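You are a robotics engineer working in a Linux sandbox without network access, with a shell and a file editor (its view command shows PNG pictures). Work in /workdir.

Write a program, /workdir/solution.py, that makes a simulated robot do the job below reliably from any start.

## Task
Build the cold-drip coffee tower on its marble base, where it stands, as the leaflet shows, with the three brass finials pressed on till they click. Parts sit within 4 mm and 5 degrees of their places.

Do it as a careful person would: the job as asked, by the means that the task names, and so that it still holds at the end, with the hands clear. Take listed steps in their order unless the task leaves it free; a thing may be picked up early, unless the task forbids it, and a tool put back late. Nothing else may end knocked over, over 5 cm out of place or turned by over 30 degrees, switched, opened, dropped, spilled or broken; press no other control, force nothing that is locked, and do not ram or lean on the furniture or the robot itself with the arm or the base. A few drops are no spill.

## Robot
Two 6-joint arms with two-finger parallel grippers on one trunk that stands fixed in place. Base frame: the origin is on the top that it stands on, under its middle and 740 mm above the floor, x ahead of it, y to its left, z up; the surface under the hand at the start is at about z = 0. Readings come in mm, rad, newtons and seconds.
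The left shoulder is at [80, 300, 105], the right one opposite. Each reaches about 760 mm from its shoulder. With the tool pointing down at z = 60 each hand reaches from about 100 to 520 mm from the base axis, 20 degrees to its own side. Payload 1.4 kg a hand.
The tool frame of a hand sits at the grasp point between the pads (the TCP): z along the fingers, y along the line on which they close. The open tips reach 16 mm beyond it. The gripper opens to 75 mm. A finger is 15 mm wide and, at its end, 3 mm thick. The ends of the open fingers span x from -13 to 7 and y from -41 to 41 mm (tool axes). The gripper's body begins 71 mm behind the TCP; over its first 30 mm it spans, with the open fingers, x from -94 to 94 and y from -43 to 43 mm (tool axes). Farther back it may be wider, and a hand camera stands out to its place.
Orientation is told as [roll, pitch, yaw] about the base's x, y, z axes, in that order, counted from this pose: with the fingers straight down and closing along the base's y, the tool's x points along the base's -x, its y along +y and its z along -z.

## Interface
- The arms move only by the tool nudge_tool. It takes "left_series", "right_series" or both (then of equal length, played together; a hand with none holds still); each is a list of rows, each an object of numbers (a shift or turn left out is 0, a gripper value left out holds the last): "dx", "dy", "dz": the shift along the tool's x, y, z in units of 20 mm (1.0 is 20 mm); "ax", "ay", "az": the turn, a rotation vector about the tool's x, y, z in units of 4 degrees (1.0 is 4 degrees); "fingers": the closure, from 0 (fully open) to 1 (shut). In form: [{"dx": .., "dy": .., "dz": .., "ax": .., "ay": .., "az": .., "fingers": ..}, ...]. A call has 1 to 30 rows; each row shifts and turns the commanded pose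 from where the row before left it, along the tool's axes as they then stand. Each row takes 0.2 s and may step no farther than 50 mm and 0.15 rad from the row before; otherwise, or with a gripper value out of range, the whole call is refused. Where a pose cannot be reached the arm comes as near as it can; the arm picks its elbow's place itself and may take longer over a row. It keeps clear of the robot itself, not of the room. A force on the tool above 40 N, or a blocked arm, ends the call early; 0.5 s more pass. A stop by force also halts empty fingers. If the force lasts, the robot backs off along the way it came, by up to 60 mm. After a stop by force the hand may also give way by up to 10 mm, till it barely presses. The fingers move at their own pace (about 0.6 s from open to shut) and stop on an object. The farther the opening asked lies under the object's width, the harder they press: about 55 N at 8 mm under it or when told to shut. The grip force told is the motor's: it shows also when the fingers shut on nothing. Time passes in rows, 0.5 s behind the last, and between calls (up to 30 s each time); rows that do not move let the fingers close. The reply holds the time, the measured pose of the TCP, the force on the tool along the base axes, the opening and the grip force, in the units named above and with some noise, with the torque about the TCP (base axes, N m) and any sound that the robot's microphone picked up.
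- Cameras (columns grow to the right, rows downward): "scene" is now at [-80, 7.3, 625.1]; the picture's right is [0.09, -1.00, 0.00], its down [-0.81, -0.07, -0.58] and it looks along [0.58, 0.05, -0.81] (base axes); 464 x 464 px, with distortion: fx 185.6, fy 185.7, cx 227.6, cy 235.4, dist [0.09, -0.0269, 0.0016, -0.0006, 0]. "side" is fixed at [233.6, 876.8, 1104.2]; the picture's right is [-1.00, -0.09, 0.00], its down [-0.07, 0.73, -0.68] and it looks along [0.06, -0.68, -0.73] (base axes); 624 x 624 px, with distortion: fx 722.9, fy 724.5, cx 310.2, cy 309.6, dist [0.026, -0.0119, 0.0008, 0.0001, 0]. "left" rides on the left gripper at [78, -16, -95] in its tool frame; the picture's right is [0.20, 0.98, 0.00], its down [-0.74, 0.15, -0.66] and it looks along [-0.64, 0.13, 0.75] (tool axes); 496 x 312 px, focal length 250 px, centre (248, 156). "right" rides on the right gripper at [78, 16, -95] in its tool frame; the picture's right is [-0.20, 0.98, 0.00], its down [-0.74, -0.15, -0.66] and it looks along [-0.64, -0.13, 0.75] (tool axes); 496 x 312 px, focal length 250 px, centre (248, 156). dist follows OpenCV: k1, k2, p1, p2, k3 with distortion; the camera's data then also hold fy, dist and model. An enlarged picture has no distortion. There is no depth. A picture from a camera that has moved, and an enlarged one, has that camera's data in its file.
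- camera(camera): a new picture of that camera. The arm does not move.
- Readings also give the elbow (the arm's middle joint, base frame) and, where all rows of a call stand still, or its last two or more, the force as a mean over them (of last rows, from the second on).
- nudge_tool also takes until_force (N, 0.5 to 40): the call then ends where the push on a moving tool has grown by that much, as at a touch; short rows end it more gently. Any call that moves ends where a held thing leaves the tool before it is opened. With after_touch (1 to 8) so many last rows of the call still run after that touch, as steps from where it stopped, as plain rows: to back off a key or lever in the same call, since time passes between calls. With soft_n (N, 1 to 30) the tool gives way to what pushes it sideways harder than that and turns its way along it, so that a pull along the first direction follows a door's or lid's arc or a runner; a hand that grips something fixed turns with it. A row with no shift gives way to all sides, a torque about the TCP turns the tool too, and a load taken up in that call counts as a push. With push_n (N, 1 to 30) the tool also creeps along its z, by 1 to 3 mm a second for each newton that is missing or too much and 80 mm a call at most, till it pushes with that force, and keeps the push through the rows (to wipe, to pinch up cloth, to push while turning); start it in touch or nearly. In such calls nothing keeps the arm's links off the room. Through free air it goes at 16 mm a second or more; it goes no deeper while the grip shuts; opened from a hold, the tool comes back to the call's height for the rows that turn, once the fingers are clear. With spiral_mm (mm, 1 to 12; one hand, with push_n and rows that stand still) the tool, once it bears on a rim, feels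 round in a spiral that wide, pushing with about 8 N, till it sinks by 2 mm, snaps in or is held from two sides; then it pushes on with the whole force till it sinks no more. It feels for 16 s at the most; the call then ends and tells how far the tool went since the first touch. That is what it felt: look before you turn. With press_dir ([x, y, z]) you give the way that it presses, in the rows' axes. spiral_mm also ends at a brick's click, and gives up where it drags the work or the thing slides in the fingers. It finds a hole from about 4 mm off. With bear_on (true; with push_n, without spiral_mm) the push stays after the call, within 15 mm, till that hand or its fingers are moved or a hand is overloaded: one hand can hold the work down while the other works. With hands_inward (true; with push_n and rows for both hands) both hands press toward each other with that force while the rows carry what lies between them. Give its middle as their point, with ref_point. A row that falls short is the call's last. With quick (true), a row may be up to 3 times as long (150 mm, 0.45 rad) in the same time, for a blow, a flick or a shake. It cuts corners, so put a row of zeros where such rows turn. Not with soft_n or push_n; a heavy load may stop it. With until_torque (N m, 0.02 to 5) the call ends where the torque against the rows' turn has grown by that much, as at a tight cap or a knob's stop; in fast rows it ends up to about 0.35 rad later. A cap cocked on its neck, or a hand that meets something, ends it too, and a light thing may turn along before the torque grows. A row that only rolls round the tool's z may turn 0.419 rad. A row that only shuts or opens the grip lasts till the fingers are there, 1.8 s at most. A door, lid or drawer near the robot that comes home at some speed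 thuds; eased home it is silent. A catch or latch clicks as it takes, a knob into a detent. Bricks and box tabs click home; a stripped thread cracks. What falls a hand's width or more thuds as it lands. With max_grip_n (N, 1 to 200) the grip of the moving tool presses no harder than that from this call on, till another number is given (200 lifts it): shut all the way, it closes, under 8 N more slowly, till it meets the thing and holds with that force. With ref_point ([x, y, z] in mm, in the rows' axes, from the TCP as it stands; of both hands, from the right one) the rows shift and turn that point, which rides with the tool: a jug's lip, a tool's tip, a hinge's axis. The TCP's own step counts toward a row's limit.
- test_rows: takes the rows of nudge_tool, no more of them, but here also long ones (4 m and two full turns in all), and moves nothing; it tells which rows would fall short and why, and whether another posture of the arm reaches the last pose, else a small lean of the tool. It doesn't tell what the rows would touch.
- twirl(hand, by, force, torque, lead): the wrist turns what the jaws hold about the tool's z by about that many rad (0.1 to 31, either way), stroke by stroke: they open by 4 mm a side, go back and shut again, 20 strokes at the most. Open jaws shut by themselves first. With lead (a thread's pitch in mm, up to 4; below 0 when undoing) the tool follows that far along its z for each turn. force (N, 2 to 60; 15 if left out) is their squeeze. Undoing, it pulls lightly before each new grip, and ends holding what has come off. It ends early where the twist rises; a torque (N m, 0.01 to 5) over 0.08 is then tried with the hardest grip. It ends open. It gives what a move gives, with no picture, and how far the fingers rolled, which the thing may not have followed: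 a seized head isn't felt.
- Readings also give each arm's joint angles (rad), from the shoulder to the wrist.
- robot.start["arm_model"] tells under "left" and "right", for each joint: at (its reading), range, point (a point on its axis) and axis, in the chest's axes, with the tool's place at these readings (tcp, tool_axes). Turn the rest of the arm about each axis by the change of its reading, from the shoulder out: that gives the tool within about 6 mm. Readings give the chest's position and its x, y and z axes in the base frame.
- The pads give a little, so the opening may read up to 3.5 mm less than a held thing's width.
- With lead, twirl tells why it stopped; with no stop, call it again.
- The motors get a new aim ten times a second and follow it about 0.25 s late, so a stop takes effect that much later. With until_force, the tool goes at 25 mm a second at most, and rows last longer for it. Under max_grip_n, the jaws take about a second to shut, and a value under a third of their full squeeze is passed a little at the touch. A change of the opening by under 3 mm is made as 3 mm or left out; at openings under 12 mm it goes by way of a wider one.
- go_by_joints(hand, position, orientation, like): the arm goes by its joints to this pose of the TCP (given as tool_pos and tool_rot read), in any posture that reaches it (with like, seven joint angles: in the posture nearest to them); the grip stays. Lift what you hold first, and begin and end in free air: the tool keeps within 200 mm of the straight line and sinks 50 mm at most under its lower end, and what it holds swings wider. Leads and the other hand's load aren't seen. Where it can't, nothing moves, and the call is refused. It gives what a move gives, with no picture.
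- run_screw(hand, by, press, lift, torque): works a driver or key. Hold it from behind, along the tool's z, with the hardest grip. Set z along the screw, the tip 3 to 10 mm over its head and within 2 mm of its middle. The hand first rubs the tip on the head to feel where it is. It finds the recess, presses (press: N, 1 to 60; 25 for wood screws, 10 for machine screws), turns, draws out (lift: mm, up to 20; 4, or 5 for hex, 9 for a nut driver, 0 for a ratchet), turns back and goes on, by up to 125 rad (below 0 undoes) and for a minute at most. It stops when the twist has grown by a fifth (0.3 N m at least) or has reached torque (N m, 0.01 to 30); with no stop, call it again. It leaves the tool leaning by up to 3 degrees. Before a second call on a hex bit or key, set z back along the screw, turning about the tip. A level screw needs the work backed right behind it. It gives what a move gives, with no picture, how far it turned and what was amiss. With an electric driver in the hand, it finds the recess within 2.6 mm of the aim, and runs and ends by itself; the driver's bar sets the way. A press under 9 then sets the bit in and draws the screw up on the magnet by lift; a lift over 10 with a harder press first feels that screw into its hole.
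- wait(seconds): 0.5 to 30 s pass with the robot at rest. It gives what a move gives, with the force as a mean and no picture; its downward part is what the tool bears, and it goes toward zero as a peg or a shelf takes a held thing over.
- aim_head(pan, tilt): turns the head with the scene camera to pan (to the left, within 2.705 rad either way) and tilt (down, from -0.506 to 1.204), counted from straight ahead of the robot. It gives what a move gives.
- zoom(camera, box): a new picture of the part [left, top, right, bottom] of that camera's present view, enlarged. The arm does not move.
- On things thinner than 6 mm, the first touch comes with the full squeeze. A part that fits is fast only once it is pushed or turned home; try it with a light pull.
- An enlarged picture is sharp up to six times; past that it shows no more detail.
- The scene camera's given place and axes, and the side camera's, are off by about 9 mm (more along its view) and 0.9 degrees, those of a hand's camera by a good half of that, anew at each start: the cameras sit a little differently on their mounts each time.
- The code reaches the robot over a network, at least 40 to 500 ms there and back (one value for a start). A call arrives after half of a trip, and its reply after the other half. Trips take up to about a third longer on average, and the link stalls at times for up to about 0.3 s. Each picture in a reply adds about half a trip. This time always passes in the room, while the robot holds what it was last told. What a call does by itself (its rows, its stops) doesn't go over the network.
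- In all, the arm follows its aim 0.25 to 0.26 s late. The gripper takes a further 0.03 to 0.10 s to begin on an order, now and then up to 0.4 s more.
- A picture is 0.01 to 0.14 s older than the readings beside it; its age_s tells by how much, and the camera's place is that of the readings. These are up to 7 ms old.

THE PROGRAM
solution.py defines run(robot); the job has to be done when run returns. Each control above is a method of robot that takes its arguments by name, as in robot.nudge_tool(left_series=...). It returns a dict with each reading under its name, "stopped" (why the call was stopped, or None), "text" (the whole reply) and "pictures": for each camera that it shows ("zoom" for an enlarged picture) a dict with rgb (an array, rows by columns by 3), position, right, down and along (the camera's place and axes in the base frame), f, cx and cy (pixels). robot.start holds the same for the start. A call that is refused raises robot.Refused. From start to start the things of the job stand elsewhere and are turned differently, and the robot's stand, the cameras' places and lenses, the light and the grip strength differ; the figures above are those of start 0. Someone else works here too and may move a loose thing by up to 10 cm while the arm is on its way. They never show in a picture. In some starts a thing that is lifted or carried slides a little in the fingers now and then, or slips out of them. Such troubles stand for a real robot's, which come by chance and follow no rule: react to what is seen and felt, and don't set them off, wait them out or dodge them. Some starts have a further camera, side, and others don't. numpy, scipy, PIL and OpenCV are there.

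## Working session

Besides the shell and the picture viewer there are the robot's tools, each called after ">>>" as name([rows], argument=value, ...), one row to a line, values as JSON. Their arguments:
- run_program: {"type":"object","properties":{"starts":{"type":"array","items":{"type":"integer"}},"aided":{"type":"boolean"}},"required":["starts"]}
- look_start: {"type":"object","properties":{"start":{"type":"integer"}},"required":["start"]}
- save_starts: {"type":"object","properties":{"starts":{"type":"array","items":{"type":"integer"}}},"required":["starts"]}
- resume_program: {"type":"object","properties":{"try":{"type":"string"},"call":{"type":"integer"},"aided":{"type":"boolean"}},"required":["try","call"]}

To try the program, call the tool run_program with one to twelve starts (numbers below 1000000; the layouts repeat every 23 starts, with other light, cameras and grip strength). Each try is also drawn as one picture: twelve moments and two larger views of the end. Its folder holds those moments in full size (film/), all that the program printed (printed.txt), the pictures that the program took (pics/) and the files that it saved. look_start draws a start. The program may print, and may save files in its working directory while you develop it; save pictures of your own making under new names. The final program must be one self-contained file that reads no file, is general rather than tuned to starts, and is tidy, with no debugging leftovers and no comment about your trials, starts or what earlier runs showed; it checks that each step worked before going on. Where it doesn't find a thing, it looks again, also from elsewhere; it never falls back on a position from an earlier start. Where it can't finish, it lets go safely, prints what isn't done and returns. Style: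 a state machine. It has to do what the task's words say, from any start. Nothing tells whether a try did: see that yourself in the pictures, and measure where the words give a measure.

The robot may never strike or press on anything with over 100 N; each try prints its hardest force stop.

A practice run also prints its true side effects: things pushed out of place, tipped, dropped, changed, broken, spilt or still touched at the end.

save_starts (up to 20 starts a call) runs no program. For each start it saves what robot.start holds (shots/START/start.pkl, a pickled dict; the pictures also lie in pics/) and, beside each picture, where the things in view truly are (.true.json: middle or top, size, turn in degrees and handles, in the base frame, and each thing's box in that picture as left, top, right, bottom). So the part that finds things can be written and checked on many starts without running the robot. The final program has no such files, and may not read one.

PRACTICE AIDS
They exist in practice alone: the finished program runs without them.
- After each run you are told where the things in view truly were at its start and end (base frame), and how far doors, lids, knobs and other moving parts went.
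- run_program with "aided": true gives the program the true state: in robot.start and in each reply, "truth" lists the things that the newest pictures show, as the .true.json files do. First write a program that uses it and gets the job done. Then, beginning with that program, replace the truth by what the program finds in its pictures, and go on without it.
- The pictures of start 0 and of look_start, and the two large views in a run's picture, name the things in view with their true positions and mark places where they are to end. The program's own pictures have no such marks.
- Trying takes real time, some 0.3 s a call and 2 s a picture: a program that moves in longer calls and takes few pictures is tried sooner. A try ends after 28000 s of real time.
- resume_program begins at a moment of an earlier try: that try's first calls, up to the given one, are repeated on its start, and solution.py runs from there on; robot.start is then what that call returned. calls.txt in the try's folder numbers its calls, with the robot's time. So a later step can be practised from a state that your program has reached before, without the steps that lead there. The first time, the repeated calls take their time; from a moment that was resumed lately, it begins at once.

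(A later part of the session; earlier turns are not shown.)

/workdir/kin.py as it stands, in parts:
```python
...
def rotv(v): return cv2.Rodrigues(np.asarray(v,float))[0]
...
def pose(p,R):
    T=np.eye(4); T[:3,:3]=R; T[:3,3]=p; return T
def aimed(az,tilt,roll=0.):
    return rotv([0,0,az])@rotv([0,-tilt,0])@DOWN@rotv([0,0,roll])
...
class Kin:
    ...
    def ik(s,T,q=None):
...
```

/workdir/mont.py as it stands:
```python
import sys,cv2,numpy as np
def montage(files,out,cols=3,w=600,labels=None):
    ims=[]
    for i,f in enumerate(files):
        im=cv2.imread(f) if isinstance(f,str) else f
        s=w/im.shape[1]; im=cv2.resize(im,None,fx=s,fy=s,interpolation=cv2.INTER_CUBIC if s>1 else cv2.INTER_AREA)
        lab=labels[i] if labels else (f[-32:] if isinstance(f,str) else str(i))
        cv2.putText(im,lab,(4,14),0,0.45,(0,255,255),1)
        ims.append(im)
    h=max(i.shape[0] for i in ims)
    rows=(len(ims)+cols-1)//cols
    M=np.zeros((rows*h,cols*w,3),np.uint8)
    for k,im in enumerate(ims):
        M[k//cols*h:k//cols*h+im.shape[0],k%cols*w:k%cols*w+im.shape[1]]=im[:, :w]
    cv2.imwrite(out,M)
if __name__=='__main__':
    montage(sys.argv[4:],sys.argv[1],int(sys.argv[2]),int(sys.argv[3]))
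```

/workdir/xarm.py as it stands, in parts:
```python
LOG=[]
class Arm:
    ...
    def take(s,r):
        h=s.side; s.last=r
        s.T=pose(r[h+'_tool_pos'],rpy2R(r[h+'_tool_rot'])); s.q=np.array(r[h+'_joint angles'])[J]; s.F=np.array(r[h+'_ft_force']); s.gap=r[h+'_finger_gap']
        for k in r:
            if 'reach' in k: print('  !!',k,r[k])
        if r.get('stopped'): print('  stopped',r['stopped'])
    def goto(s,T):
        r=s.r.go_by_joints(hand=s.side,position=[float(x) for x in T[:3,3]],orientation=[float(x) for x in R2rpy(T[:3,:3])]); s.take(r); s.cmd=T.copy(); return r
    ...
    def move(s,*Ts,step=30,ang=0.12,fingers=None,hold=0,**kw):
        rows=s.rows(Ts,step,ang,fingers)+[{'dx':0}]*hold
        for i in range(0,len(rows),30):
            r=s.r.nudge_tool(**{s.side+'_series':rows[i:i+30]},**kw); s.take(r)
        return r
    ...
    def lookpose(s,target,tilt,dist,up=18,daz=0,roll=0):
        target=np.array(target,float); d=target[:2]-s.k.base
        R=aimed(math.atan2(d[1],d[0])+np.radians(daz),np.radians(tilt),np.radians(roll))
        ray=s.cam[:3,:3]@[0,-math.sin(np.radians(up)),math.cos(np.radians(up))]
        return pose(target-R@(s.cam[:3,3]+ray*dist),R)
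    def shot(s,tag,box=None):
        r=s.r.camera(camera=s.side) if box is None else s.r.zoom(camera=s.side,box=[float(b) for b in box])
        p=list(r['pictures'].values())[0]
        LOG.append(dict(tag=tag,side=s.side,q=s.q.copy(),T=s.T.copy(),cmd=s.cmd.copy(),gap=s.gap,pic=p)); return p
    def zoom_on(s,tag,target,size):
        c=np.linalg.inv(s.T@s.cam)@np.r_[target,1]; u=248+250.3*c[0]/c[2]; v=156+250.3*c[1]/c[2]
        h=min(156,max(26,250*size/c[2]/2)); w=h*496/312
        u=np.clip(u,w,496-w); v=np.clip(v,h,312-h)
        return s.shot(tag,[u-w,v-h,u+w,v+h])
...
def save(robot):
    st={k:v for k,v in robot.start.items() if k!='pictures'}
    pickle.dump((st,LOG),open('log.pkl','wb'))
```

```bash
cd /workdir; head -36 runs/006_start2/printed.txt; ls runs/006_start2; python3 mont.py v/a.png 4 496 $(ls runs/006_start2/pics/*.png | grep -v 000_)
```

```text
[[  0.2031  -0.7395  -0.6417  78.8536]
 [  0.9792   0.1544   0.132  -16.6834]
 [  0.0016  -0.6551   0.7554 -94.4445]
 [  0.       0.       0.       1.    ]]
[[ -0.2035  -0.7387  -0.6425  77.7669]
 [  0.9791  -0.1531  -0.1341  15.8263]
 [  0.0006  -0.6564   0.7544 -95.1822]
 [  0.       0.       0.       1.    ]]
goto [ 1.4   1.5   1.7   0.03 -0.3   0.42] [-0.7 -0.9 -1. ]
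goto [ 1.   -1.2   3.4  -0.05 -0.19 -0.65]
0 1 [ 0.4 -1.  -0.5] [ 0.8   0.5   1.2   0.05 -0.19  0.3 ] [ 0.141 -0.169  1.539  1.068  1.538 -0.042] [-0.4  0.4 -0.5]
0 1 [ 0.6 -1.  -1. ] [ 0.    0.5   0.7   0.06 -0.13  0.3 ] [ 0.141 -0.168  1.539  1.068  1.538 -0.042] [ 0.1  0.8 -1.5]
0 1 [ 1.7 -0.6 -2. ] [ 0.1   0.9  -0.3   0.11  0.1   0.25] [ 0.14  -0.162  1.538  1.068  1.536 -0.045] [-0.9  0.3 -0.8]
0 1 [ 2.2 -0.4 -2.1] [-0.4   1.1  -0.4   0.11  0.1   0.25] [ 0.138 -0.159  1.536  1.068  1.534 -0.045] [-0.6 -0.2 -1. ]
0 -1 [ 2.1 -0.7 -2.1] [ 0.5   0.8  -0.4   0.19  0.08  0.2 ] [ 0.14  -0.161  1.536  1.068  1.536 -0.045] [-0.8 -0.6  0. ]
0 -1 [ 2.  -0.8 -2.1] [ 1.4   0.7  -0.4   0.19  0.08  0.2 ] [ 0.14  -0.161  1.536  1.068  1.536 -0.045] [ 0.4 -0.2 -0.4]
0 -1 [ 1.7 -0.8 -1.7] [ 2.1   0.7   0.    0.13 -0.03  0.17] [ 0.14  -0.162  1.536  1.068  1.536 -0.045] [ 0.3 -0.5 -0.2]
0 -1 [ 0.7 -0.4 -1.2] [ 2.1   1.1   0.5   0.09 -0.02  0.13] [ 0.14  -0.166  1.538  1.07   1.534 -0.045] [-0.4  0.4 -1.5]
0 -1 [ 0.2 -1.3 -1.1] [ 2.6   0.2   0.6   0.15 -0.15  0.15] [ 0.141 -0.168  1.539  1.07   1.536 -0.045] [1.  0.  0.7]
1 1 [-0.7 -0.6 -1.4] [ 1.7  -0.1   0.3   0.19  0.08  0.09] [ 0.14  -0.169  1.539  1.073  1.534 -0.047] [ 1.  -0.3  0.2]
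1 1 [-1.   0.2 -1. ] [ 1.4  -0.3   0.7   0.19  0.08  0.09] [ 0.138 -0.171  1.541  1.073  1.532 -0.049] [ 0.6 -0.1  0.3]
1 1 [-1.2  1.4 -1.7] [ 1.2  -0.1   0.    0.13  0.21  0.13] [ 0.133 -0.171  1.543  1.073  1.531 -0.052] [-0.1 -0.4 -0.9]
1 1 [-1.2  2.5 -1.8] [ 1.2   0.   -0.1   0.13  0.21  0.13] [ 0.127 -0.171  1.543  1.073  1.527 -0.056] [ 0.3 -1.  -0.6]
1 -1 [-1.3  2.1 -1.8] [ 1.1   0.6  -0.1   0.22  0.19  0.09] [ 0.129 -0.171  1.543  1.073  1.527 -0.054] [-0.9  0.   0.1]
1 -1 [-1.5  1.2 -1.9] [ 0.9   0.7  -0.2   0.17  0.2  -0.  ] [ 0.133 -0.173  1.543  1.073  1.529 -0.054] [0.  0.3 0.6]
1 -1 [-1.8 -0.1 -1.6] [ 0.6   0.4   0.1   0.13  0.21 -0.16] [ 0.136 -0.171  1.543  1.073  1.529 -0.052] [-0.1  0.6 -0.3]
1 -1 [-1.8 -1.  -1.8] [ 0.6   0.5  -0.1   0.05  0.22 -0.29] [ 0.14  -0.171  1.543  1.073  1.529 -0.049] [ 0.3 -0.3 -0.6]
1 -1 [-1.9 -2.4 -1.7] [ 0.5   0.1   0.    0.05  0.22 -0.17] [ 0.145 -0.173  1.543  1.073  1.532 -0.045] [ 0.6  0.4 -0.5]
2 1 [-2.1 -2.3 -1.5] [ 0.3   0.2  -0.8  -0.04  0.24 -0.13] [ 0.145 -0.171  1.541  1.075  1.532 -0.044] [ 0.4  0.1 -0.6]
2 1 [-2.6 -2.8  0.3] [-0.2  -0.3   0.    0.02  0.11 -0.17] [ 0.147 -0.171  1.534  1.08   1.534 -0.044] [-0.7  0.3 -1.1]
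2 1 [-2.6 -2.6  1.2] [-0.2  -0.1  -0.1   0.02  0.11 -0.17] [ 0.147 -0.171  1.529  1.086  1.534 -0.044] [ 0.2  0.9 -1.2]
2 1 [-3.  -2.9  2.3] [-0.6  -0.4   0.   -0.    0.   -0.17] [ 0.147 -0.171  1.525  1.087  1.534 -0.044] [-0.3 -0.4  0.1]
2 -1 [-3.  -2.9  2.3] [-0.6  -0.4   1.   -0.    0.   -0.17] [ 0.147 -0.171  1.527  1.087  1.534 -0.044] [0.8 0.5 0.9]
2 -1 [-2.9 -2.9  1.8] [-0.5  -0.4   1.5   0.02  0.11 -0.17] [ 0.147 -0.171  1.529  1.086  1.534 -0.044] [0.  0.1 0.4]
2 -1 [-2.8 -3.   1.3] [-0.4  -0.5   2.    0.02  0.11 -0.23] [ 0.147 -0.171  1.531  1.086  1.534 -0.044] [0.7 0.7 0.1]
2 -1 [-2.7 -2.3 -1.9] [-0.3   0.2  -0.2  -0.01  0.41 -0.13] [ 0.145 -0.171  1.541  1.08   1.534 -0.044] [0.5 0.2 1.2]
calls.txt
film
film.png
log.pkl
pics
printed.txt
solution.py
```

View /workdir/v/a.png

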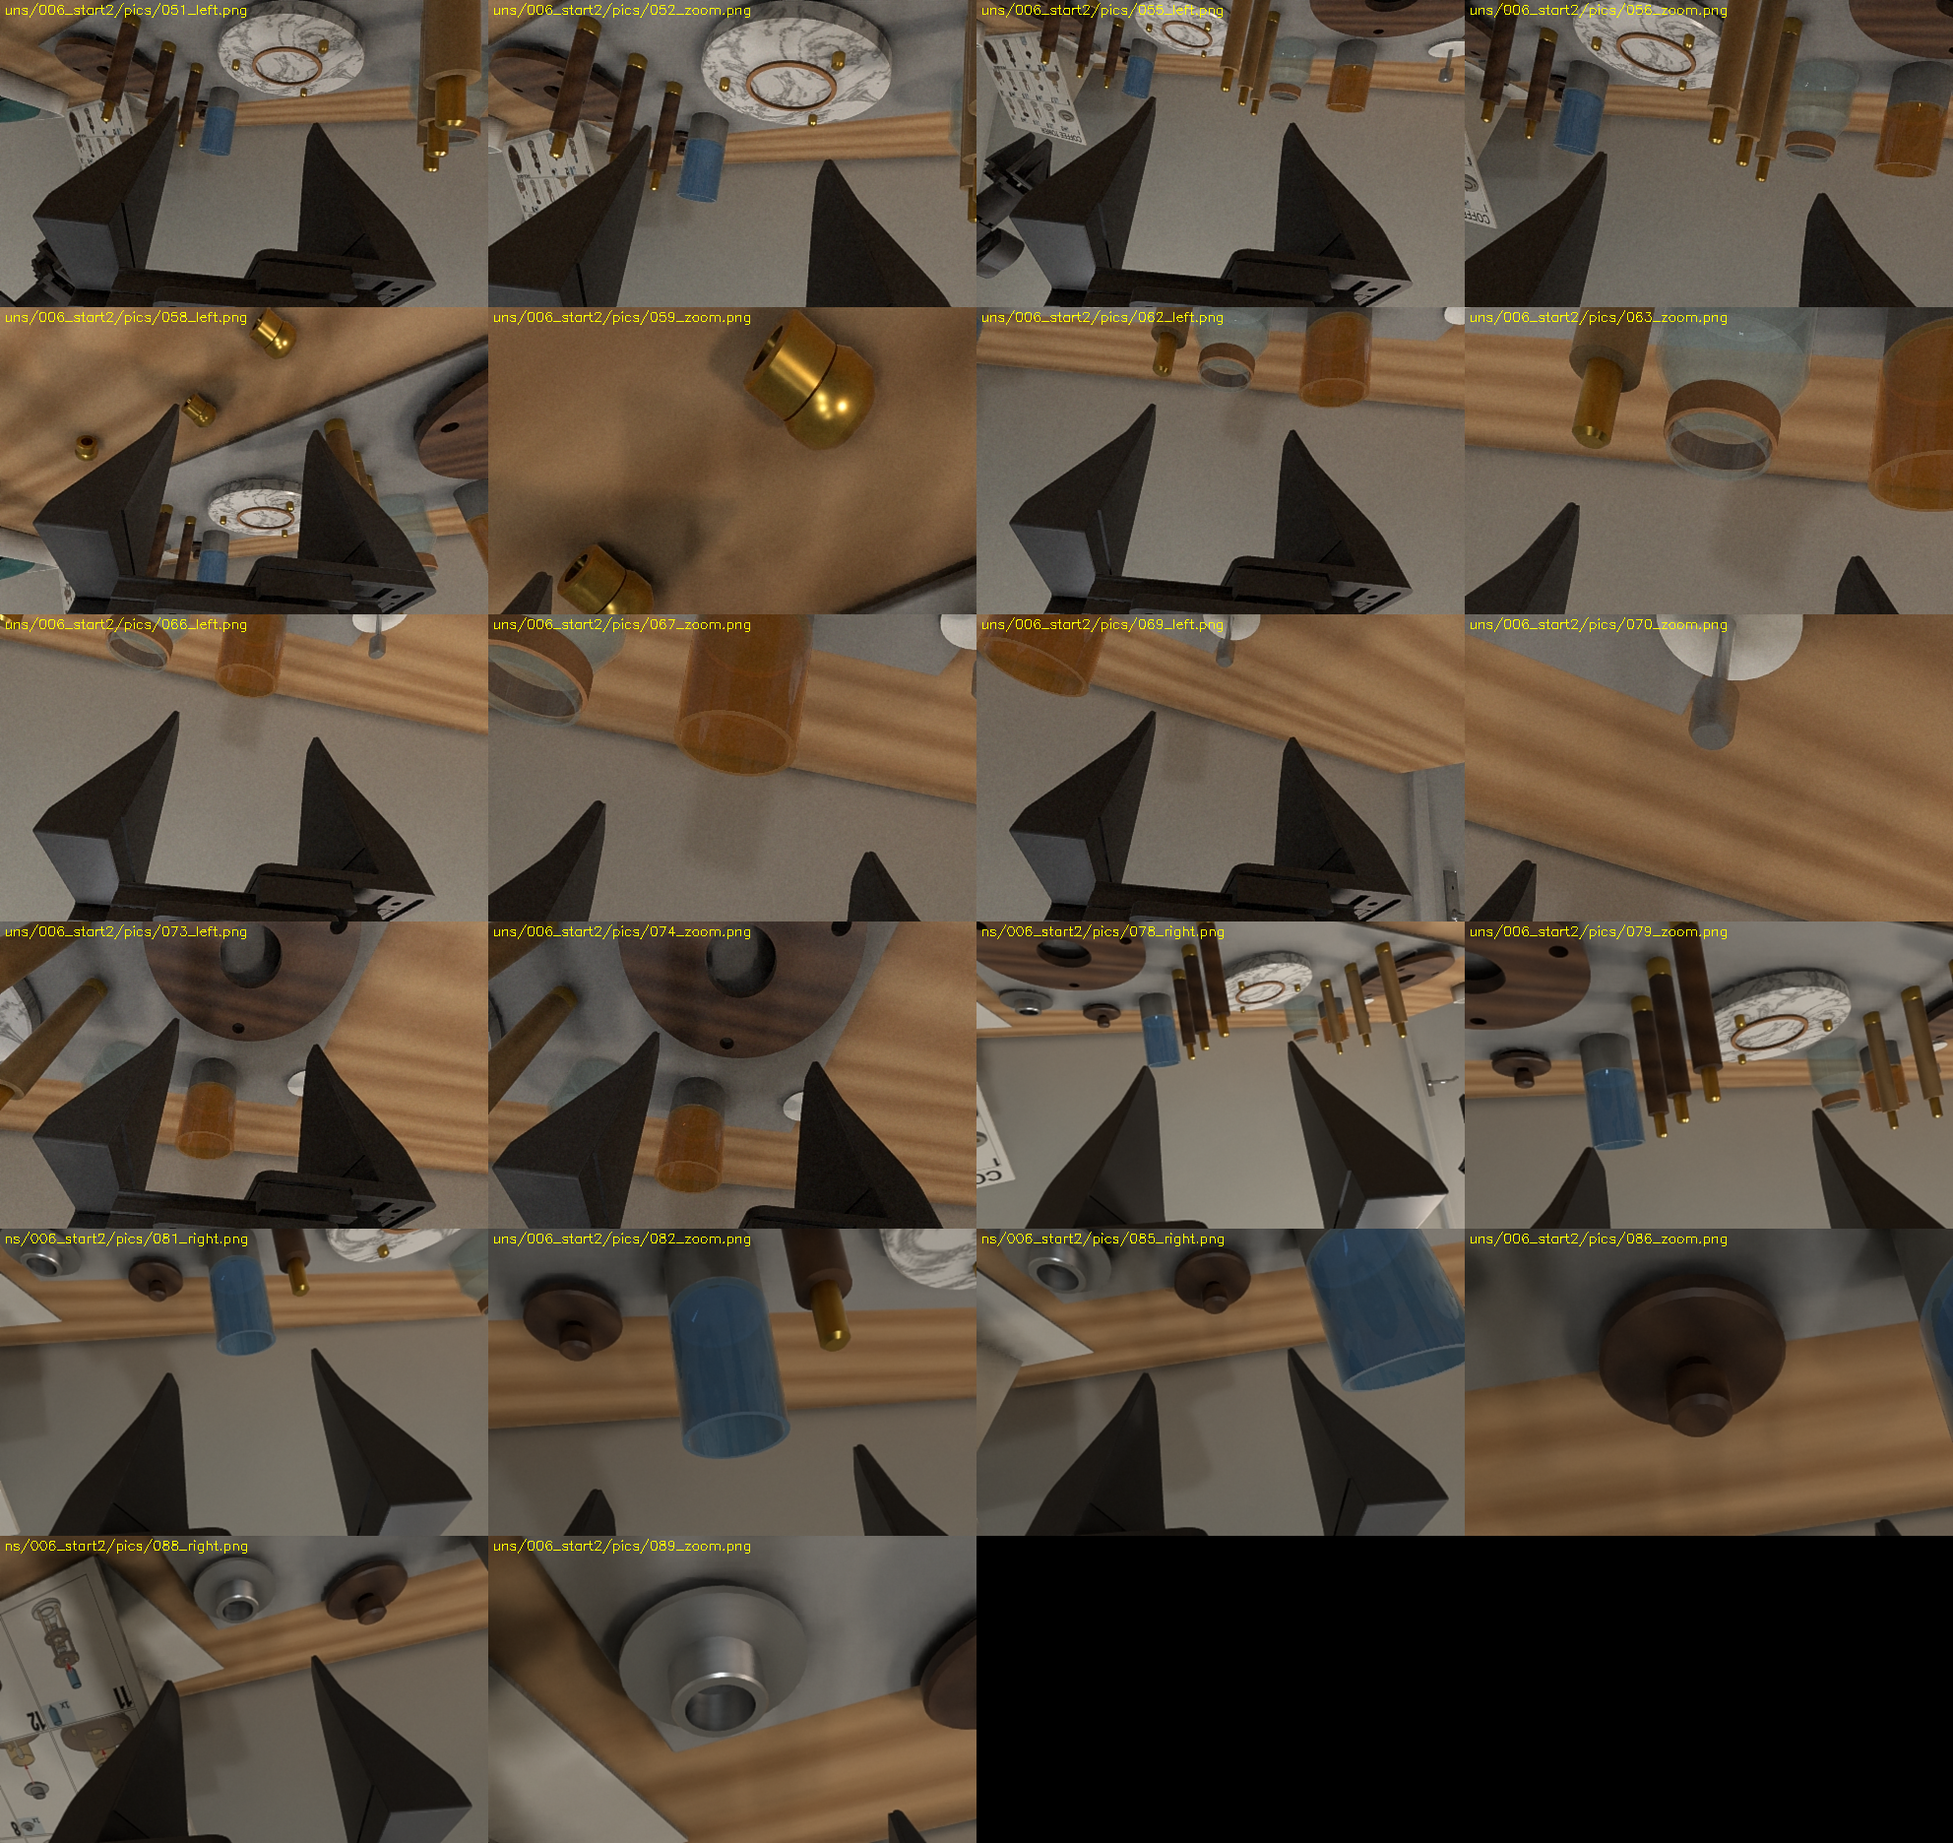

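```bash
cd /workdir
cat > x2.py <<'E'
def run(robot):
    L=Arm(robot,'left'); R=Arm(robot,'right')
    np.set_printoptions(suppress=True,linewidth=150)
    rng=np.random.default_rng(1)
    home=lambda A: pose([260,A.k.base[1]*1.1,280],aimed(0,0.8))
    L.goto(home(L)); R.goto(home(R))
    for A in (L,R):
        for f in (0,0.33,0.66,1.0):
            A.move(A.cmd,fingers=f); A.shot('finger'); A.shot('fingerz',[124,70,372,226])
        A.move(A.cmd,fingers=0)
    for A in (L,R):
        n=0
        while n<22:
            tgt=np.array([360,0,30])+rng.normal(size=3)*[25,40,0]
            T=A.lookpose(tgt,rng.uniform(0,45),rng.uniform(260,480),up=rng.uniform(8,18),daz=rng.uniform(-35,35),roll=rng.choice([0,0,rng.uniform(-110,110)]))
            q,e=A.k.ik(T)
            cam=(T@A.cam)[:3,3]
            if e>0.5 or np.minimum(q-A.k.lim[:,0],A.k.lim[:,1]-q).min()<0.06 or T[2,3]<205 and T[0,3]>215 or T[2,3]<120 or cam[2]<205 or T[0,3]<150: continue
            n+=1
            mid=pose([*(A.cmd[:2,3]+T[:2,3])/2,260],aimed(-0.5*np.sign(A.k.base[1]),0.7))
            try:
                if min(T[2,3],A.cmd[2,3])<215: A.goto(mid)
                A.goto(T)
            except robot.Refused as e: print('refused',e); continue
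            A.take(robot.wait(seconds=0.6))
            A.shot('cal'); A.zoom_on('calz',(360,0,20),260)
        A.goto(home(A))
    save(robot)
E
cat kin.py xarm.py x2.py > solution.py
```

```text
(no output)
```

>>> run_program(starts=[2,5,12])

```text
start 2: the program ran to its end; ended at 221 s after 245 calls; force stops 0; side effects: none; picture: runs/007_start2/film.png
truly, at the start (base frame, mm): long post middle [308.0, 142.0, 79.0], turned -90.0 degrees; short post middle [308.0, -142.0, 71.0], turned -90.0 degrees; long post middle [362.0, 142.0, 79.0], turned -90.0 degrees; short post middle [362.0, -142.0, 71.0], turned -90.0 degrees; long post middle [416.0, 142.0, 79.0], turned -90.0 degrees; short post middle [416.0, -142.0, 71.0], turned -90.0 degrees; round shelf middle [360.0, 272.0, 25.0], turned -90.0 degrees; round shelf middle [360.0, -272.0, 25.0], turned -90.0 degrees; carafe middle [508.0, 160.0, 54.0], turned -90.0 degrees; brew cup middle [508.0, 255.0, 59.0], turned -90.0 degrees; water tank middle [508.0, -160.0, 68.0], turned -90.0 degrees; filter disc middle [501.0, 368.0, 32.0], turned -177.0 degrees; drip screen middle [508.0, -338.0, 19.0], turned -90.0 degrees; tank lid middle [546.0, -244.0, 25.0], turned 28.0 degrees; brass finial middle [206.0, 136.0, 11.0], turned -160.0 degrees; brass finial middle [231.0, 50.0, 11.0], turned -172.0 degrees
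truly, at the end (base frame, mm): long post middle [308.0, 142.0, 79.0], turned -90.0 degrees; short post middle [308.0, -142.0, 71.0], turned -90.0 degrees; long post middle [362.0, 142.0, 79.0], turned -90.0 degrees; short post middle [362.0, -142.0, 71.0], turned -90.0 degrees; long post middle [416.0, 142.0, 79.0], turned -90.0 degrees; short post middle [416.0, -142.0, 71.0], turned -90.0 degrees; round shelf middle [360.0, 272.0, 25.0], turned -90.0 degrees; round shelf middle [360.0, -272.0, 25.0], turned -90.0 degrees; carafe middle [508.0, 160.0, 54.0], turned -90.0 degrees; brew cup middle [508.0, 255.0, 59.0], turned -90.0 degrees; water tank middle [508.0, -160.0, 68.0], turned -90.0 degrees; filter disc middle [501.0, 368.0, 32.0], turned -177.0 degrees; drip screen middle [508.0, -338.0, 19.0], turned -90.0 degrees; tank lid middle [546.0, -244.0, 25.0], turned 28.0 degrees; brass finial middle [206.0, 136.0, 11.0], turned -160.0 degrees; brass finial middle [231.0, 50.0, 11.0], turned -172.0 degrees

start 5: the program ran to its end; ended at 228 s after 245 calls; force stops 0; side effects: none; picture: runs/007_start5/film.png
truly, at the start (base frame, mm): long post middle [308.0, 142.0, 79.0], turned -90.0 degrees; short post middle [308.0, -142.0, 71.0], turned -90.0 degrees; long post middle [362.0, 142.0, 79.0], turned -90.0 degrees; short post middle [362.0, -142.0, 71.0], turned -90.0 degrees; long post middle [416.0, 142.0, 79.0], turned -90.0 degrees; short post middle [416.0, -142.0, 71.0], turned -90.0 degrees; round shelf middle [360.0, 272.0, 25.0], turned -90.0 degrees; round shelf middle [360.0, -272.0, 25.0], turned -90.0 degrees; carafe middle [508.0, 160.0, 54.0], turned -90.0 degrees; brew cup middle [508.0, 255.0, 59.0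], turned -90.0 degrees; water tank middle [508.0, -160.0, 68.0], turned -90.0 degrees; filter disc middle [568.0, 378.0, 29.0], turned -139.0 degrees; drip screen middle [508.0, -338.0, 19.0], turned -90.0 degrees; tank lid middle [535.0, -248.0, 25.0], turned -159.0 degrees; brass finial middle [241.0, 85.0, 11.0], turned 52.0 degrees; brass finial middle [265.0, 3.0, 11.0], turned 169.0 degrees
truly, at the end (base frame, mm): long post middle [308.0, 142.0, 79.0], turned -90.0 degrees; short post middle [308.0, -142.0, 71.0], turned -90.0 degrees; long post middle [362.0, 142.0, 79.0], turned -90.0 degrees; short post middle [362.0, -142.0, 71.0], turned -90.0 degrees; long post middle [416.0, 142.0, 79.0], turned -90.0 degrees; short post middle [416.0, -142.0, 71.0], turned -90.0 degrees; round shelf middle [360.0, 272.0, 25.0], turned -90.0 degrees; round shelf middle [360.0, -272.0, 25.0], turned -90.0 degrees; carafe middle [508.0, 160.0, 54.0], turned -90.0 degrees; brew cup middle [508.0, 255.0, 59.0], turned -90.0 degrees; water tank middle [508.0, -160.0, 68.0], turned -90.0 degrees; filter disc middle [568.0, 378.0, 29.0], turned -139.0 degrees; drip screen middle [508.0, -338.0, 19.0], turned -90.0 degrees; tank lid middle [535.0, -248.0, 25.0], turned -159.0 degrees; brass finial middle [241.0, 85.0, 11.0], turned 52.0 degrees; brass finial middle [265.0, 3.0, 11.0], turned 169.0 degrees

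start 12: the program ran to its end; ended at 216 s after 243 calls; force stops 0; side effects: none; picture: runs/007_start12/film.png
truly, at the start (base frame, mm): long post middle [308.0, 142.0, 79.0], turned -90.0 degrees; short post middle [308.0, -142.0, 71.0], turned -90.0 degrees; long post middle [362.0, 142.0, 79.0], turned -90.0 degrees; short post middle [362.0, -142.0, 71.0], turned -90.0 degrees; long post middle [416.0, 142.0, 79.0], turned -90.0 degrees; short post middle [416.0, -142.0, 71.0], turned -90.0 degrees; round shelf middle [360.0, 272.0, 25.0], turned -90.0 degrees; round shelf middle [360.0, -272.0, 25.0], turned -90.0 degrees; carafe middle [508.0, 160.0, 54.0], turned -90.0 degrees; brew cup middle [508.0, 255.0, 59.0], turned -90.0 degrees; water tank middle [508.0, -160.0, 68.0], turned -90.0 degrees; filter disc middle [538.0, 334.0, 32.0], turned -123.0 degrees; drip screen middle [508.0, -338.0, 19.0], turned -90.0 degrees; tank lid middle [634.0, -235.0, 17.0], turned 174.0 degrees; brass finial middle [236.0, 44.0, 11.0], turned -99.0 degrees; brass finial middle [243.0, 95.0, 11.0], turned 133.0 degrees
truly, at the end (base frame, mm): long post middle [308.0, 142.0, 79.0], turned -90.0 degrees; short post middle [308.0, -142.0, 71.0], turned -90.0 degrees; long post middle [362.0, 142.0, 79.0], turned -90.0 degrees; short post middle [362.0, -142.0, 71.0], turned -90.0 degrees; long post middle [416.0, 142.0, 79.0], turned -90.0 degrees; short post middle [416.0, -142.0, 71.0], turned -90.0 degrees; round shelf middle [360.0, 272.0, 25.0], turned -90.0 degrees; round shelf middle [360.0, -272.0, 25.0], turned -90.0 degrees; carafe middle [508.0, 160.0, 54.0], turned -90.0 degrees; brew cup middle [508.0, 255.0, 59.0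], turned -90.0 degrees; water tank middle [508.0, -160.0, 68.0], turned -90.0 degrees; filter disc middle [538.0, 334.0, 32.0], turned -123.0 degrees; drip screen middle [508.0, -338.0, 19.0], turned -90.0 degrees; tank lid middle [634.0, -235.0, 17.0], turned 174.0 degrees; brass finial middle [236.0, 44.0, 11.0], turned -99.0 degrees; brass finial middle [243.0, 95.0, 11.0], turned 133.0 degrees
```

```bash
cd /workdir
cat > t2.py <<'E'
import pickle,cv2,numpy as np
from mont import montage
ims=[];lab=[]
for s in (2,5,12):
    st,L=pickle.load(open(f'runs/007_start{s}/log.pkl','rb'))
    for e in L:
        if e['tag']=='finger' and e['side']=='left' and (s==2 or e['gap']>70) or (e['tag']=='finger' and e['gap']>70 and s!=12):
            ims.append(np.clip(e['pic']['rgb'][:,:,::-1]*1.6,0,255).astype(np.uint8)); lab.append(f"{s} {e['side']} {e['gap']}")
    for side in('left','right'):
        Ts=[]
        for e in L:
            if e['side']==side:
                p=e['pic']; C=np.eye(4); C[:3,:3]=np.array([p['right'],p['down'],p['along']]).T; C[:3,3]=p['position']
                Ts.append(np.linalg.inv(e['T'])@C)
        Ts=np.array(Ts); print(s,side,Ts.mean(0)[:3,3].round(2),Ts.std(0)[:3,3].round(2),Ts.mean(0)[:3,:3].round(4).ravel(),L[0]['pic']['f'])
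montage(ims,'v/a.png',4,496,lab)
E
python3 t2.py
```

```text
2 left [ 78.26 -16.88 -94.57] [0.36 0.25 0.24] [ 2.037e-01 -7.389e-01 -6.423e-01  9.790e-01  1.540e-01  1.333e-01
  4.000e-04 -6.560e-01  7.547e-01] 250.3
2 right [ 77.88  15.85 -95.2 ] [0.24 0.17 0.24] [-2.028e-01 -7.391e-01 -6.423e-01  9.792e-01 -1.532e-01 -1.329e-01
 -1.000e-04 -6.559e-01  7.548e-01] 250.3
5 left [ 78.35 -15.83 -95.21] [0.25 0.47 0.23] [ 2.026e-01 -7.382e-01 -6.434e-01  9.793e-01  1.531e-01  1.327e-01
  5.000e-04 -6.569e-01  7.540e-01] 250.3
5 right [ 77.83  16.44 -95.28] [0.24 0.26 0.16] [-2.033e-01 -7.387e-01 -6.427e-01  9.791e-01 -1.529e-01 -1.340e-01
  7.000e-04 -6.565e-01  7.543e-01] 250.3
12 left [ 77.21 -15.9  -94.57] [0.29 0.4  0.14] [ 2.032e-01 -7.386e-01 -6.428e-01  9.791e-01  1.528e-01  1.339e-01
 -7.000e-04 -6.566e-01  7.543e-01] 250.3
12 right [ 77.38  15.97 -95.01] [0.29 0.38 0.24] [-2.021e-01 -7.384e-01 -6.433e-01  9.794e-01 -1.528e-01 -1.323e-01
 -6.000e-04 -6.568e-01  7.541e-01] 250.3
```

View /workdir/v/a.png

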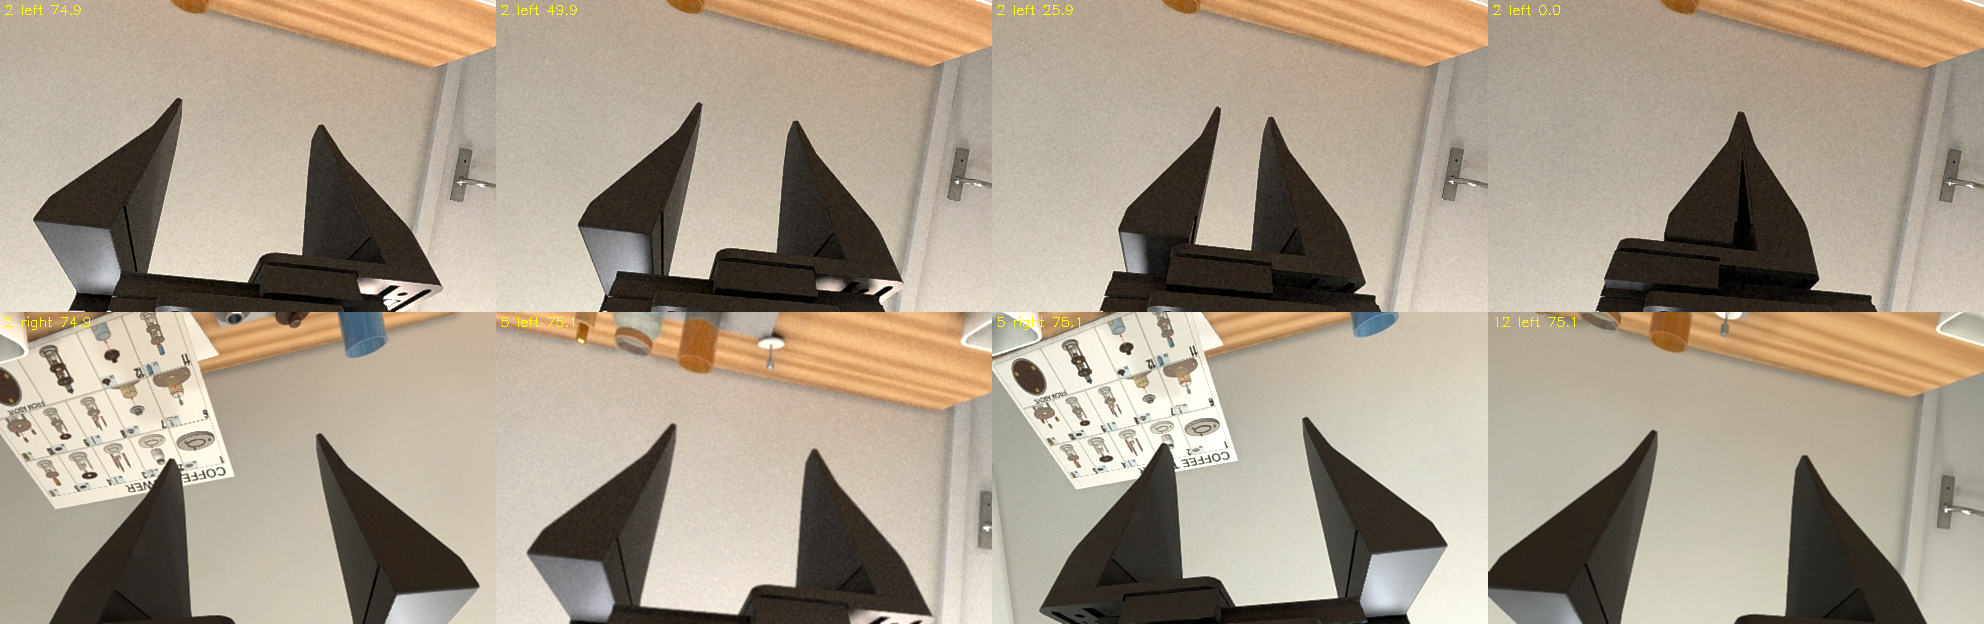

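```bash
cd /workdir; cat > t3.py <<'E'
import pickle,cv2,numpy as np
from mont import montage
st,L=pickle.load(open(f'runs/007_start12/log.pkl','rb'))
E=[e for e in L if e['tag']=='calz']
ims=[e['pic']['rgb'][::-1,::-1,::-1].copy() for e in E]
montage(ims[::2][:20],'v/a.png',5,380,[str(i) for i in range(0,44,2)])
E
python3 t3.py
```

```text
(no output)
```

View /workdir/v/a.png

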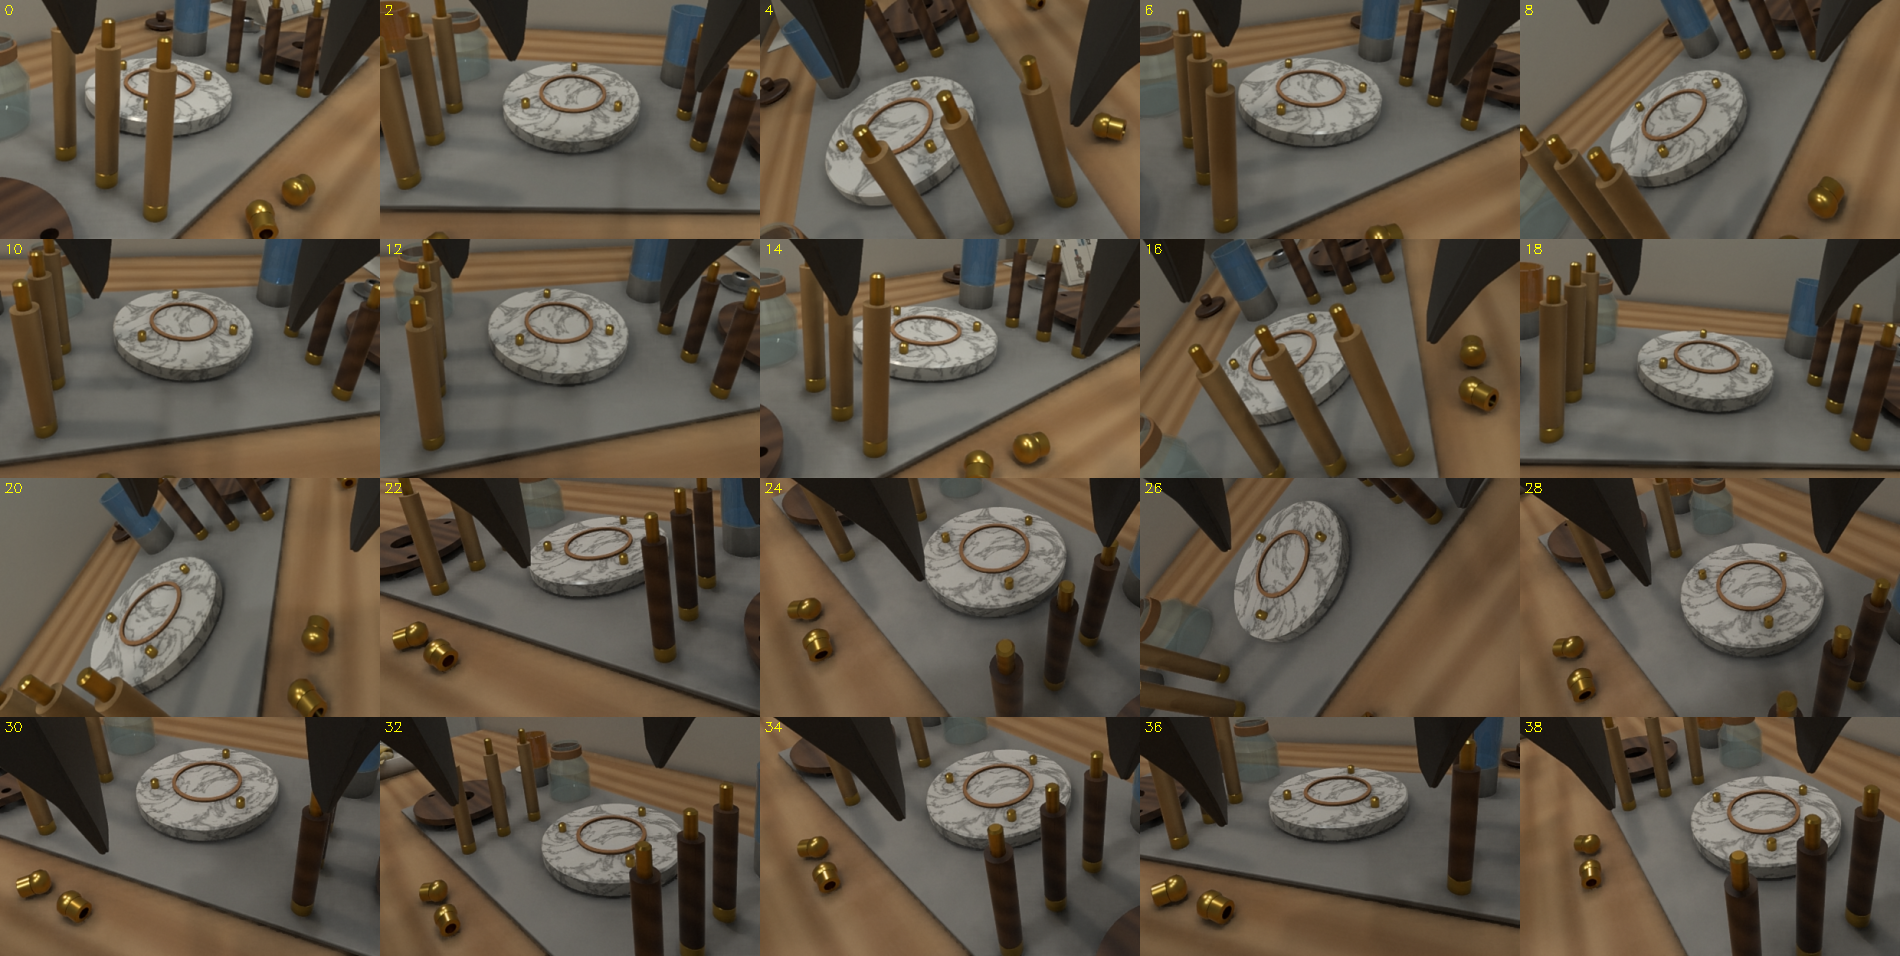

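```bash
cd /workdir; cat > x3.py <<'E'
def run(robot):
    L=Arm(robot,'left'); R=Arm(robot,'right')
    np.set_printoptions(suppress=True,linewidth=150)
    home=lambda A: pose([260,A.k.base[1]*1.1,280],aimed(0,0.8))
    L.goto(home(L)); R.goto(home(R))
    sc=robot.start['pictures']['side']; C=np.array(sc['position']); Rc=np.array([sc['right'],sc['down'],sc['along']])
    def ext(tag,p,size):
        c=Rc@(p-C); u=sc['cx']+sc['f']*c[0]/c[2]; v=sc['cy']+sc['f']*c[1]/c[2]; h=sc['f']*size/c[2]/2
        r=robot.zoom(camera='side',box=[u-h,v-h,u+h,v+h])
        LOG.append(dict(tag=tag,side='side',q=R.q.copy(),T=R.T.copy(),gap=R.gap,pic=r['pictures']['zoom']))
    p=np.array([370,-520,400.]); y=(p-C)/np.linalg.norm(p-C); z=np.cross(y,[0,0,1]); z/=np.linalg.norm(z)
    T=pose(p,np.array([np.cross(y,z),y,z]).T)
    for roll in (0,90,-90):
        R.goto(T@pose([0,0,0],rotv([0,0,np.radians(roll)])))
        for f in (0,0.75):
            R.move(R.cmd,fingers=f)
            ext('grip',R.T[:3,3]-z*120,380); ext('gripz',R.T[:3,3]-z*40,170)
    R.move(R.cmd,fingers=0)
    R.goto(home(R))
    for A,items in ((L,[('base',(360,0,20),15,250,200),('pin',(329,54,30),20,230,50),('posttop',(308,142,125),48,190,70),('postfoot',(308,142,15),10,230,50),('fin',(206,136,10),0,170,60),('fin',(231,50,10),10,170,60),('car',(508,160,54),30,260,120),('cup',(508,255,59),30,260,120),('filt',(501,368,32),30,210,80),('shelf',(360,272,25),0,230,170),('shelf',(360,272,25),30,260,170)]),
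                    (R,[('posttop',(308,-142,110),45,190,70),('postfoot',(308,-142,15),10,230,50),('tank',(508,-160,68),35,260,140),('lid',(546,-244,25),35,200,80),('scr',(508,-338,19),35,190,80)])):
        for n,p,tilt,dist,size in items:
          for daz in (0,25*np.sign(A.k.base[1])):
            T=A.lookpose(p,tilt,dist,up=13,daz=daz); e=A.k.ik(T)[1]; print(n,T[:3,3].round(),(T@A.cam)[:3,3].round(),e.round(1))
            if e>1: continue
            far=T[0,3]>250 and abs(abs(T[1,3])-142)<75 and T[0,3]<480
            if far and T[2,3]<180 or T[0,3]>440 and T[2,3]<140 and abs(T[1,3])<310: print('skip'); continue
            up=pose([*(A.cmd[:2,3]+T[:2,3])/2,240],aimed(0,0.7))
            A.move(up,T,hold=3)
            A.shot(n); A.zoom_on(n+'z',np.array(p)-[0,0,dist*0.08],size*1.3)
        A.move(pose([300,A.k.base[1],250],aimed(0,0.7)))
    save(robot)
E
cat kin.py xarm.py x3.py > solution.py
```

```text
(no output)
```

>>> run_program(starts=[2])

```text
start 2: the program ran to its end; ended at 101 s after 75 calls; force stops 0; side effects: none; picture: runs/008_start2/film.png
truly, at the start (base frame, mm): long post middle [308.0, 142.0, 79.0], turned -90.0 degrees; short post middle [308.0, -142.0, 71.0], turned -90.0 degrees; long post middle [362.0, 142.0, 79.0], turned -90.0 degrees; short post middle [362.0, -142.0, 71.0], turned -90.0 degrees; long post middle [416.0, 142.0, 79.0], turned -90.0 degrees; short post middle [416.0, -142.0, 71.0], turned -90.0 degrees; round shelf middle [360.0, 272.0, 25.0], turned -90.0 degrees; round shelf middle [360.0, -272.0, 25.0], turned -90.0 degrees; carafe middle [508.0, 160.0, 54.0], turned -90.0 degrees; brew cup middle [508.0, 255.0, 59.0], turned -90.0 degrees; water tank middle [508.0, -160.0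, 68.0], turned -90.0 degrees; filter disc middle [501.0, 368.0, 32.0], turned -177.0 degrees; drip screen middle [508.0, -338.0, 19.0], turned -90.0 degrees; tank lid middle [546.0, -244.0, 25.0], turned 28.0 degrees; brass finial middle [206.0, 136.0, 11.0], turned -160.0 degrees; brass finial middle [231.0, 50.0, 11.0], turned -172.0 degrees
truly, at the end (base frame, mm): long post middle [308.0, 142.0, 79.0], turned -90.0 degrees; short post middle [308.0, -142.0, 71.0], turned -90.0 degrees; long post middle [362.0, 142.0, 79.0], turned -90.0 degrees; short post middle [362.0, -142.0, 71.0], turned -90.0 degrees; long post middle [416.0, 142.0, 79.0], turned -90.0 degrees; short post middle [416.0, -142.0, 71.0], turned -90.0 degrees; round shelf middle [360.0, 272.0, 25.0], turned -90.0 degrees; round shelf middle [360.0, -272.0, 25.0], turned -90.0 degrees; carafe middle [508.0, 160.0, 54.0], turned -90.0 degrees; brew cup middle [508.0, 255.0, 59.0], turned -90.0 degrees; water tank middle [508.0, -160.0, 68.0], turned -90.0 degrees; filter disc middle [501.0, 368.0, 32.0], turned -177.0 degrees; drip screen middle [508.0, -338.0, 19.0], turned -90.0 degrees; tank lid middle [546.0, -244.0, 25.0], turned 28.0 degrees; brass finial middle [206.0, 136.0, 11.0], turned -160.0 degrees; brass finial middle [231.0, 50.0, 11.0], turned -172.0 degrees
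base [308.  43. 133.] [225. 102. 204.] 0.0
base [294.  17. 133.] [194.  35. 204.] 0.0
pin [280.  92. 123.] [190. 152. 185.] 0.0
skip
pin [268.  68. 123.] [162.  84. 185.] 0.0
skip
posttop [257. 173. 168.] [144. 225. 173.] 0.0
skip
posttop [248. 149. 168.] [124. 148. 173.] 0.0
postfoot [267. 162. 117.] [179. 199. 197.] 0.0
skip
postfoot [263. 143. 117.] [167. 139. 197.] 0.0
skip
fin [207. 136.  66.] [142. 184. 160.] 0.0
fin [207. 136.  66.] [128. 152. 160.] 0.0
fin [227.  58.  65.] [160. 126. 144.] 0.0
fin [224.  55.  65.] [134.  89. 144.] 0.0
car [408. 183. 151.] [292. 202. 193.] 0.0
skip
car [407. 139. 151.] [295. 107. 193.] 0.0
skip
cup [405. 258. 156.] [288. 253. 198.] 0.0
cup [414. 214. 156.] [310. 160. 198.] 0.0
skip
filt [441. 356. 102.] [330. 322. 144.] 0.0
filt [452. 332. 102.] [365. 254. 144.] 0.0
shelf [333. 270. 134.] [253. 260. 228.] 0.0
shelf [337. 258. 134.] [268. 216. 228.] 0.0
shelf [257. 274. 122.] [141. 268. 164.] 0.0
shelf [266. 230. 122.] [163. 176. 164.] 0.0
posttop [ 258. -171.  154.] [ 146. -224.  167.] 0.0
skip
posttop [ 250. -147.  154.] [ 127. -147.  167.] 0.0
skip
postfoot [ 266. -162.  116.] [ 179. -198.  197.] 0.0
skip
postfoot [ 261. -142.  116.] [ 167. -138.  197.] 0.0
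skip
tank [ 399. -184.  154.] [ 281. -205.  187.] 0.0
skip
tank [ 399. -136.  154.] [ 284. -105.  187.] 0.0
skip
lid [ 488. -247.   84.] [ 368. -245.  117.] 0.0
skip
lid [ 492. -222.   84.] [ 385. -170.  117.] 0.0
skip
scr [ 459. -331.   73.] [ 342. -306.  106.] 0.0
scr [ 466. -311.   73.] [ 372. -239.  106.] 0.0
```

```bash
cd /workdir; cat > t4.py <<'E'
import pickle,cv2,numpy as np
from mont import montage
from kin import *
st,L=pickle.load(open(f'runs/008_start2/log.pkl','rb'))
ims=[]
for e in L:
    if e['side']!='side': continue
    p=e['pic']; im=(255*(p['rgb'][:,:,::-1]/255)**0.55).astype(np.uint8).copy()
    Rc=np.array([p['right'],p['down'],p['along']])
    def pr(x):
        c=Rc@(e['T'][:3,:3]@x+e['T'][:3,3]-p['position']); return (int(p['cx']+p['f']*c[0]/c[2]),int(p['cy']+p['f']*c[1]/c[2]))
    ax=0 if abs(e['T'][:3,0]@Rc[2])<0.5 else 1
    stp=50 if e['tag']=='grip' else 20
    for z in range(-300,41,stp):
        for a in range(-100,101,stp):
            x=np.zeros(3);x[2]=z;x[ax]=a; cv2.circle(im,pr(x),2,(0,0,255) if a or z else (0,255,0),-1)
    x=np.zeros(3);x[ax]=100;cv2.putText(im,'xy'[ax],pr(x),0,0.7,(0,255,0),2)
    ims.append(im)
montage([ims[i] for i in (0,1,3,4,5,7)],'v/a.png',3,624,['']*6)
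E
python3 t4.py
```

```text
(no output)
```

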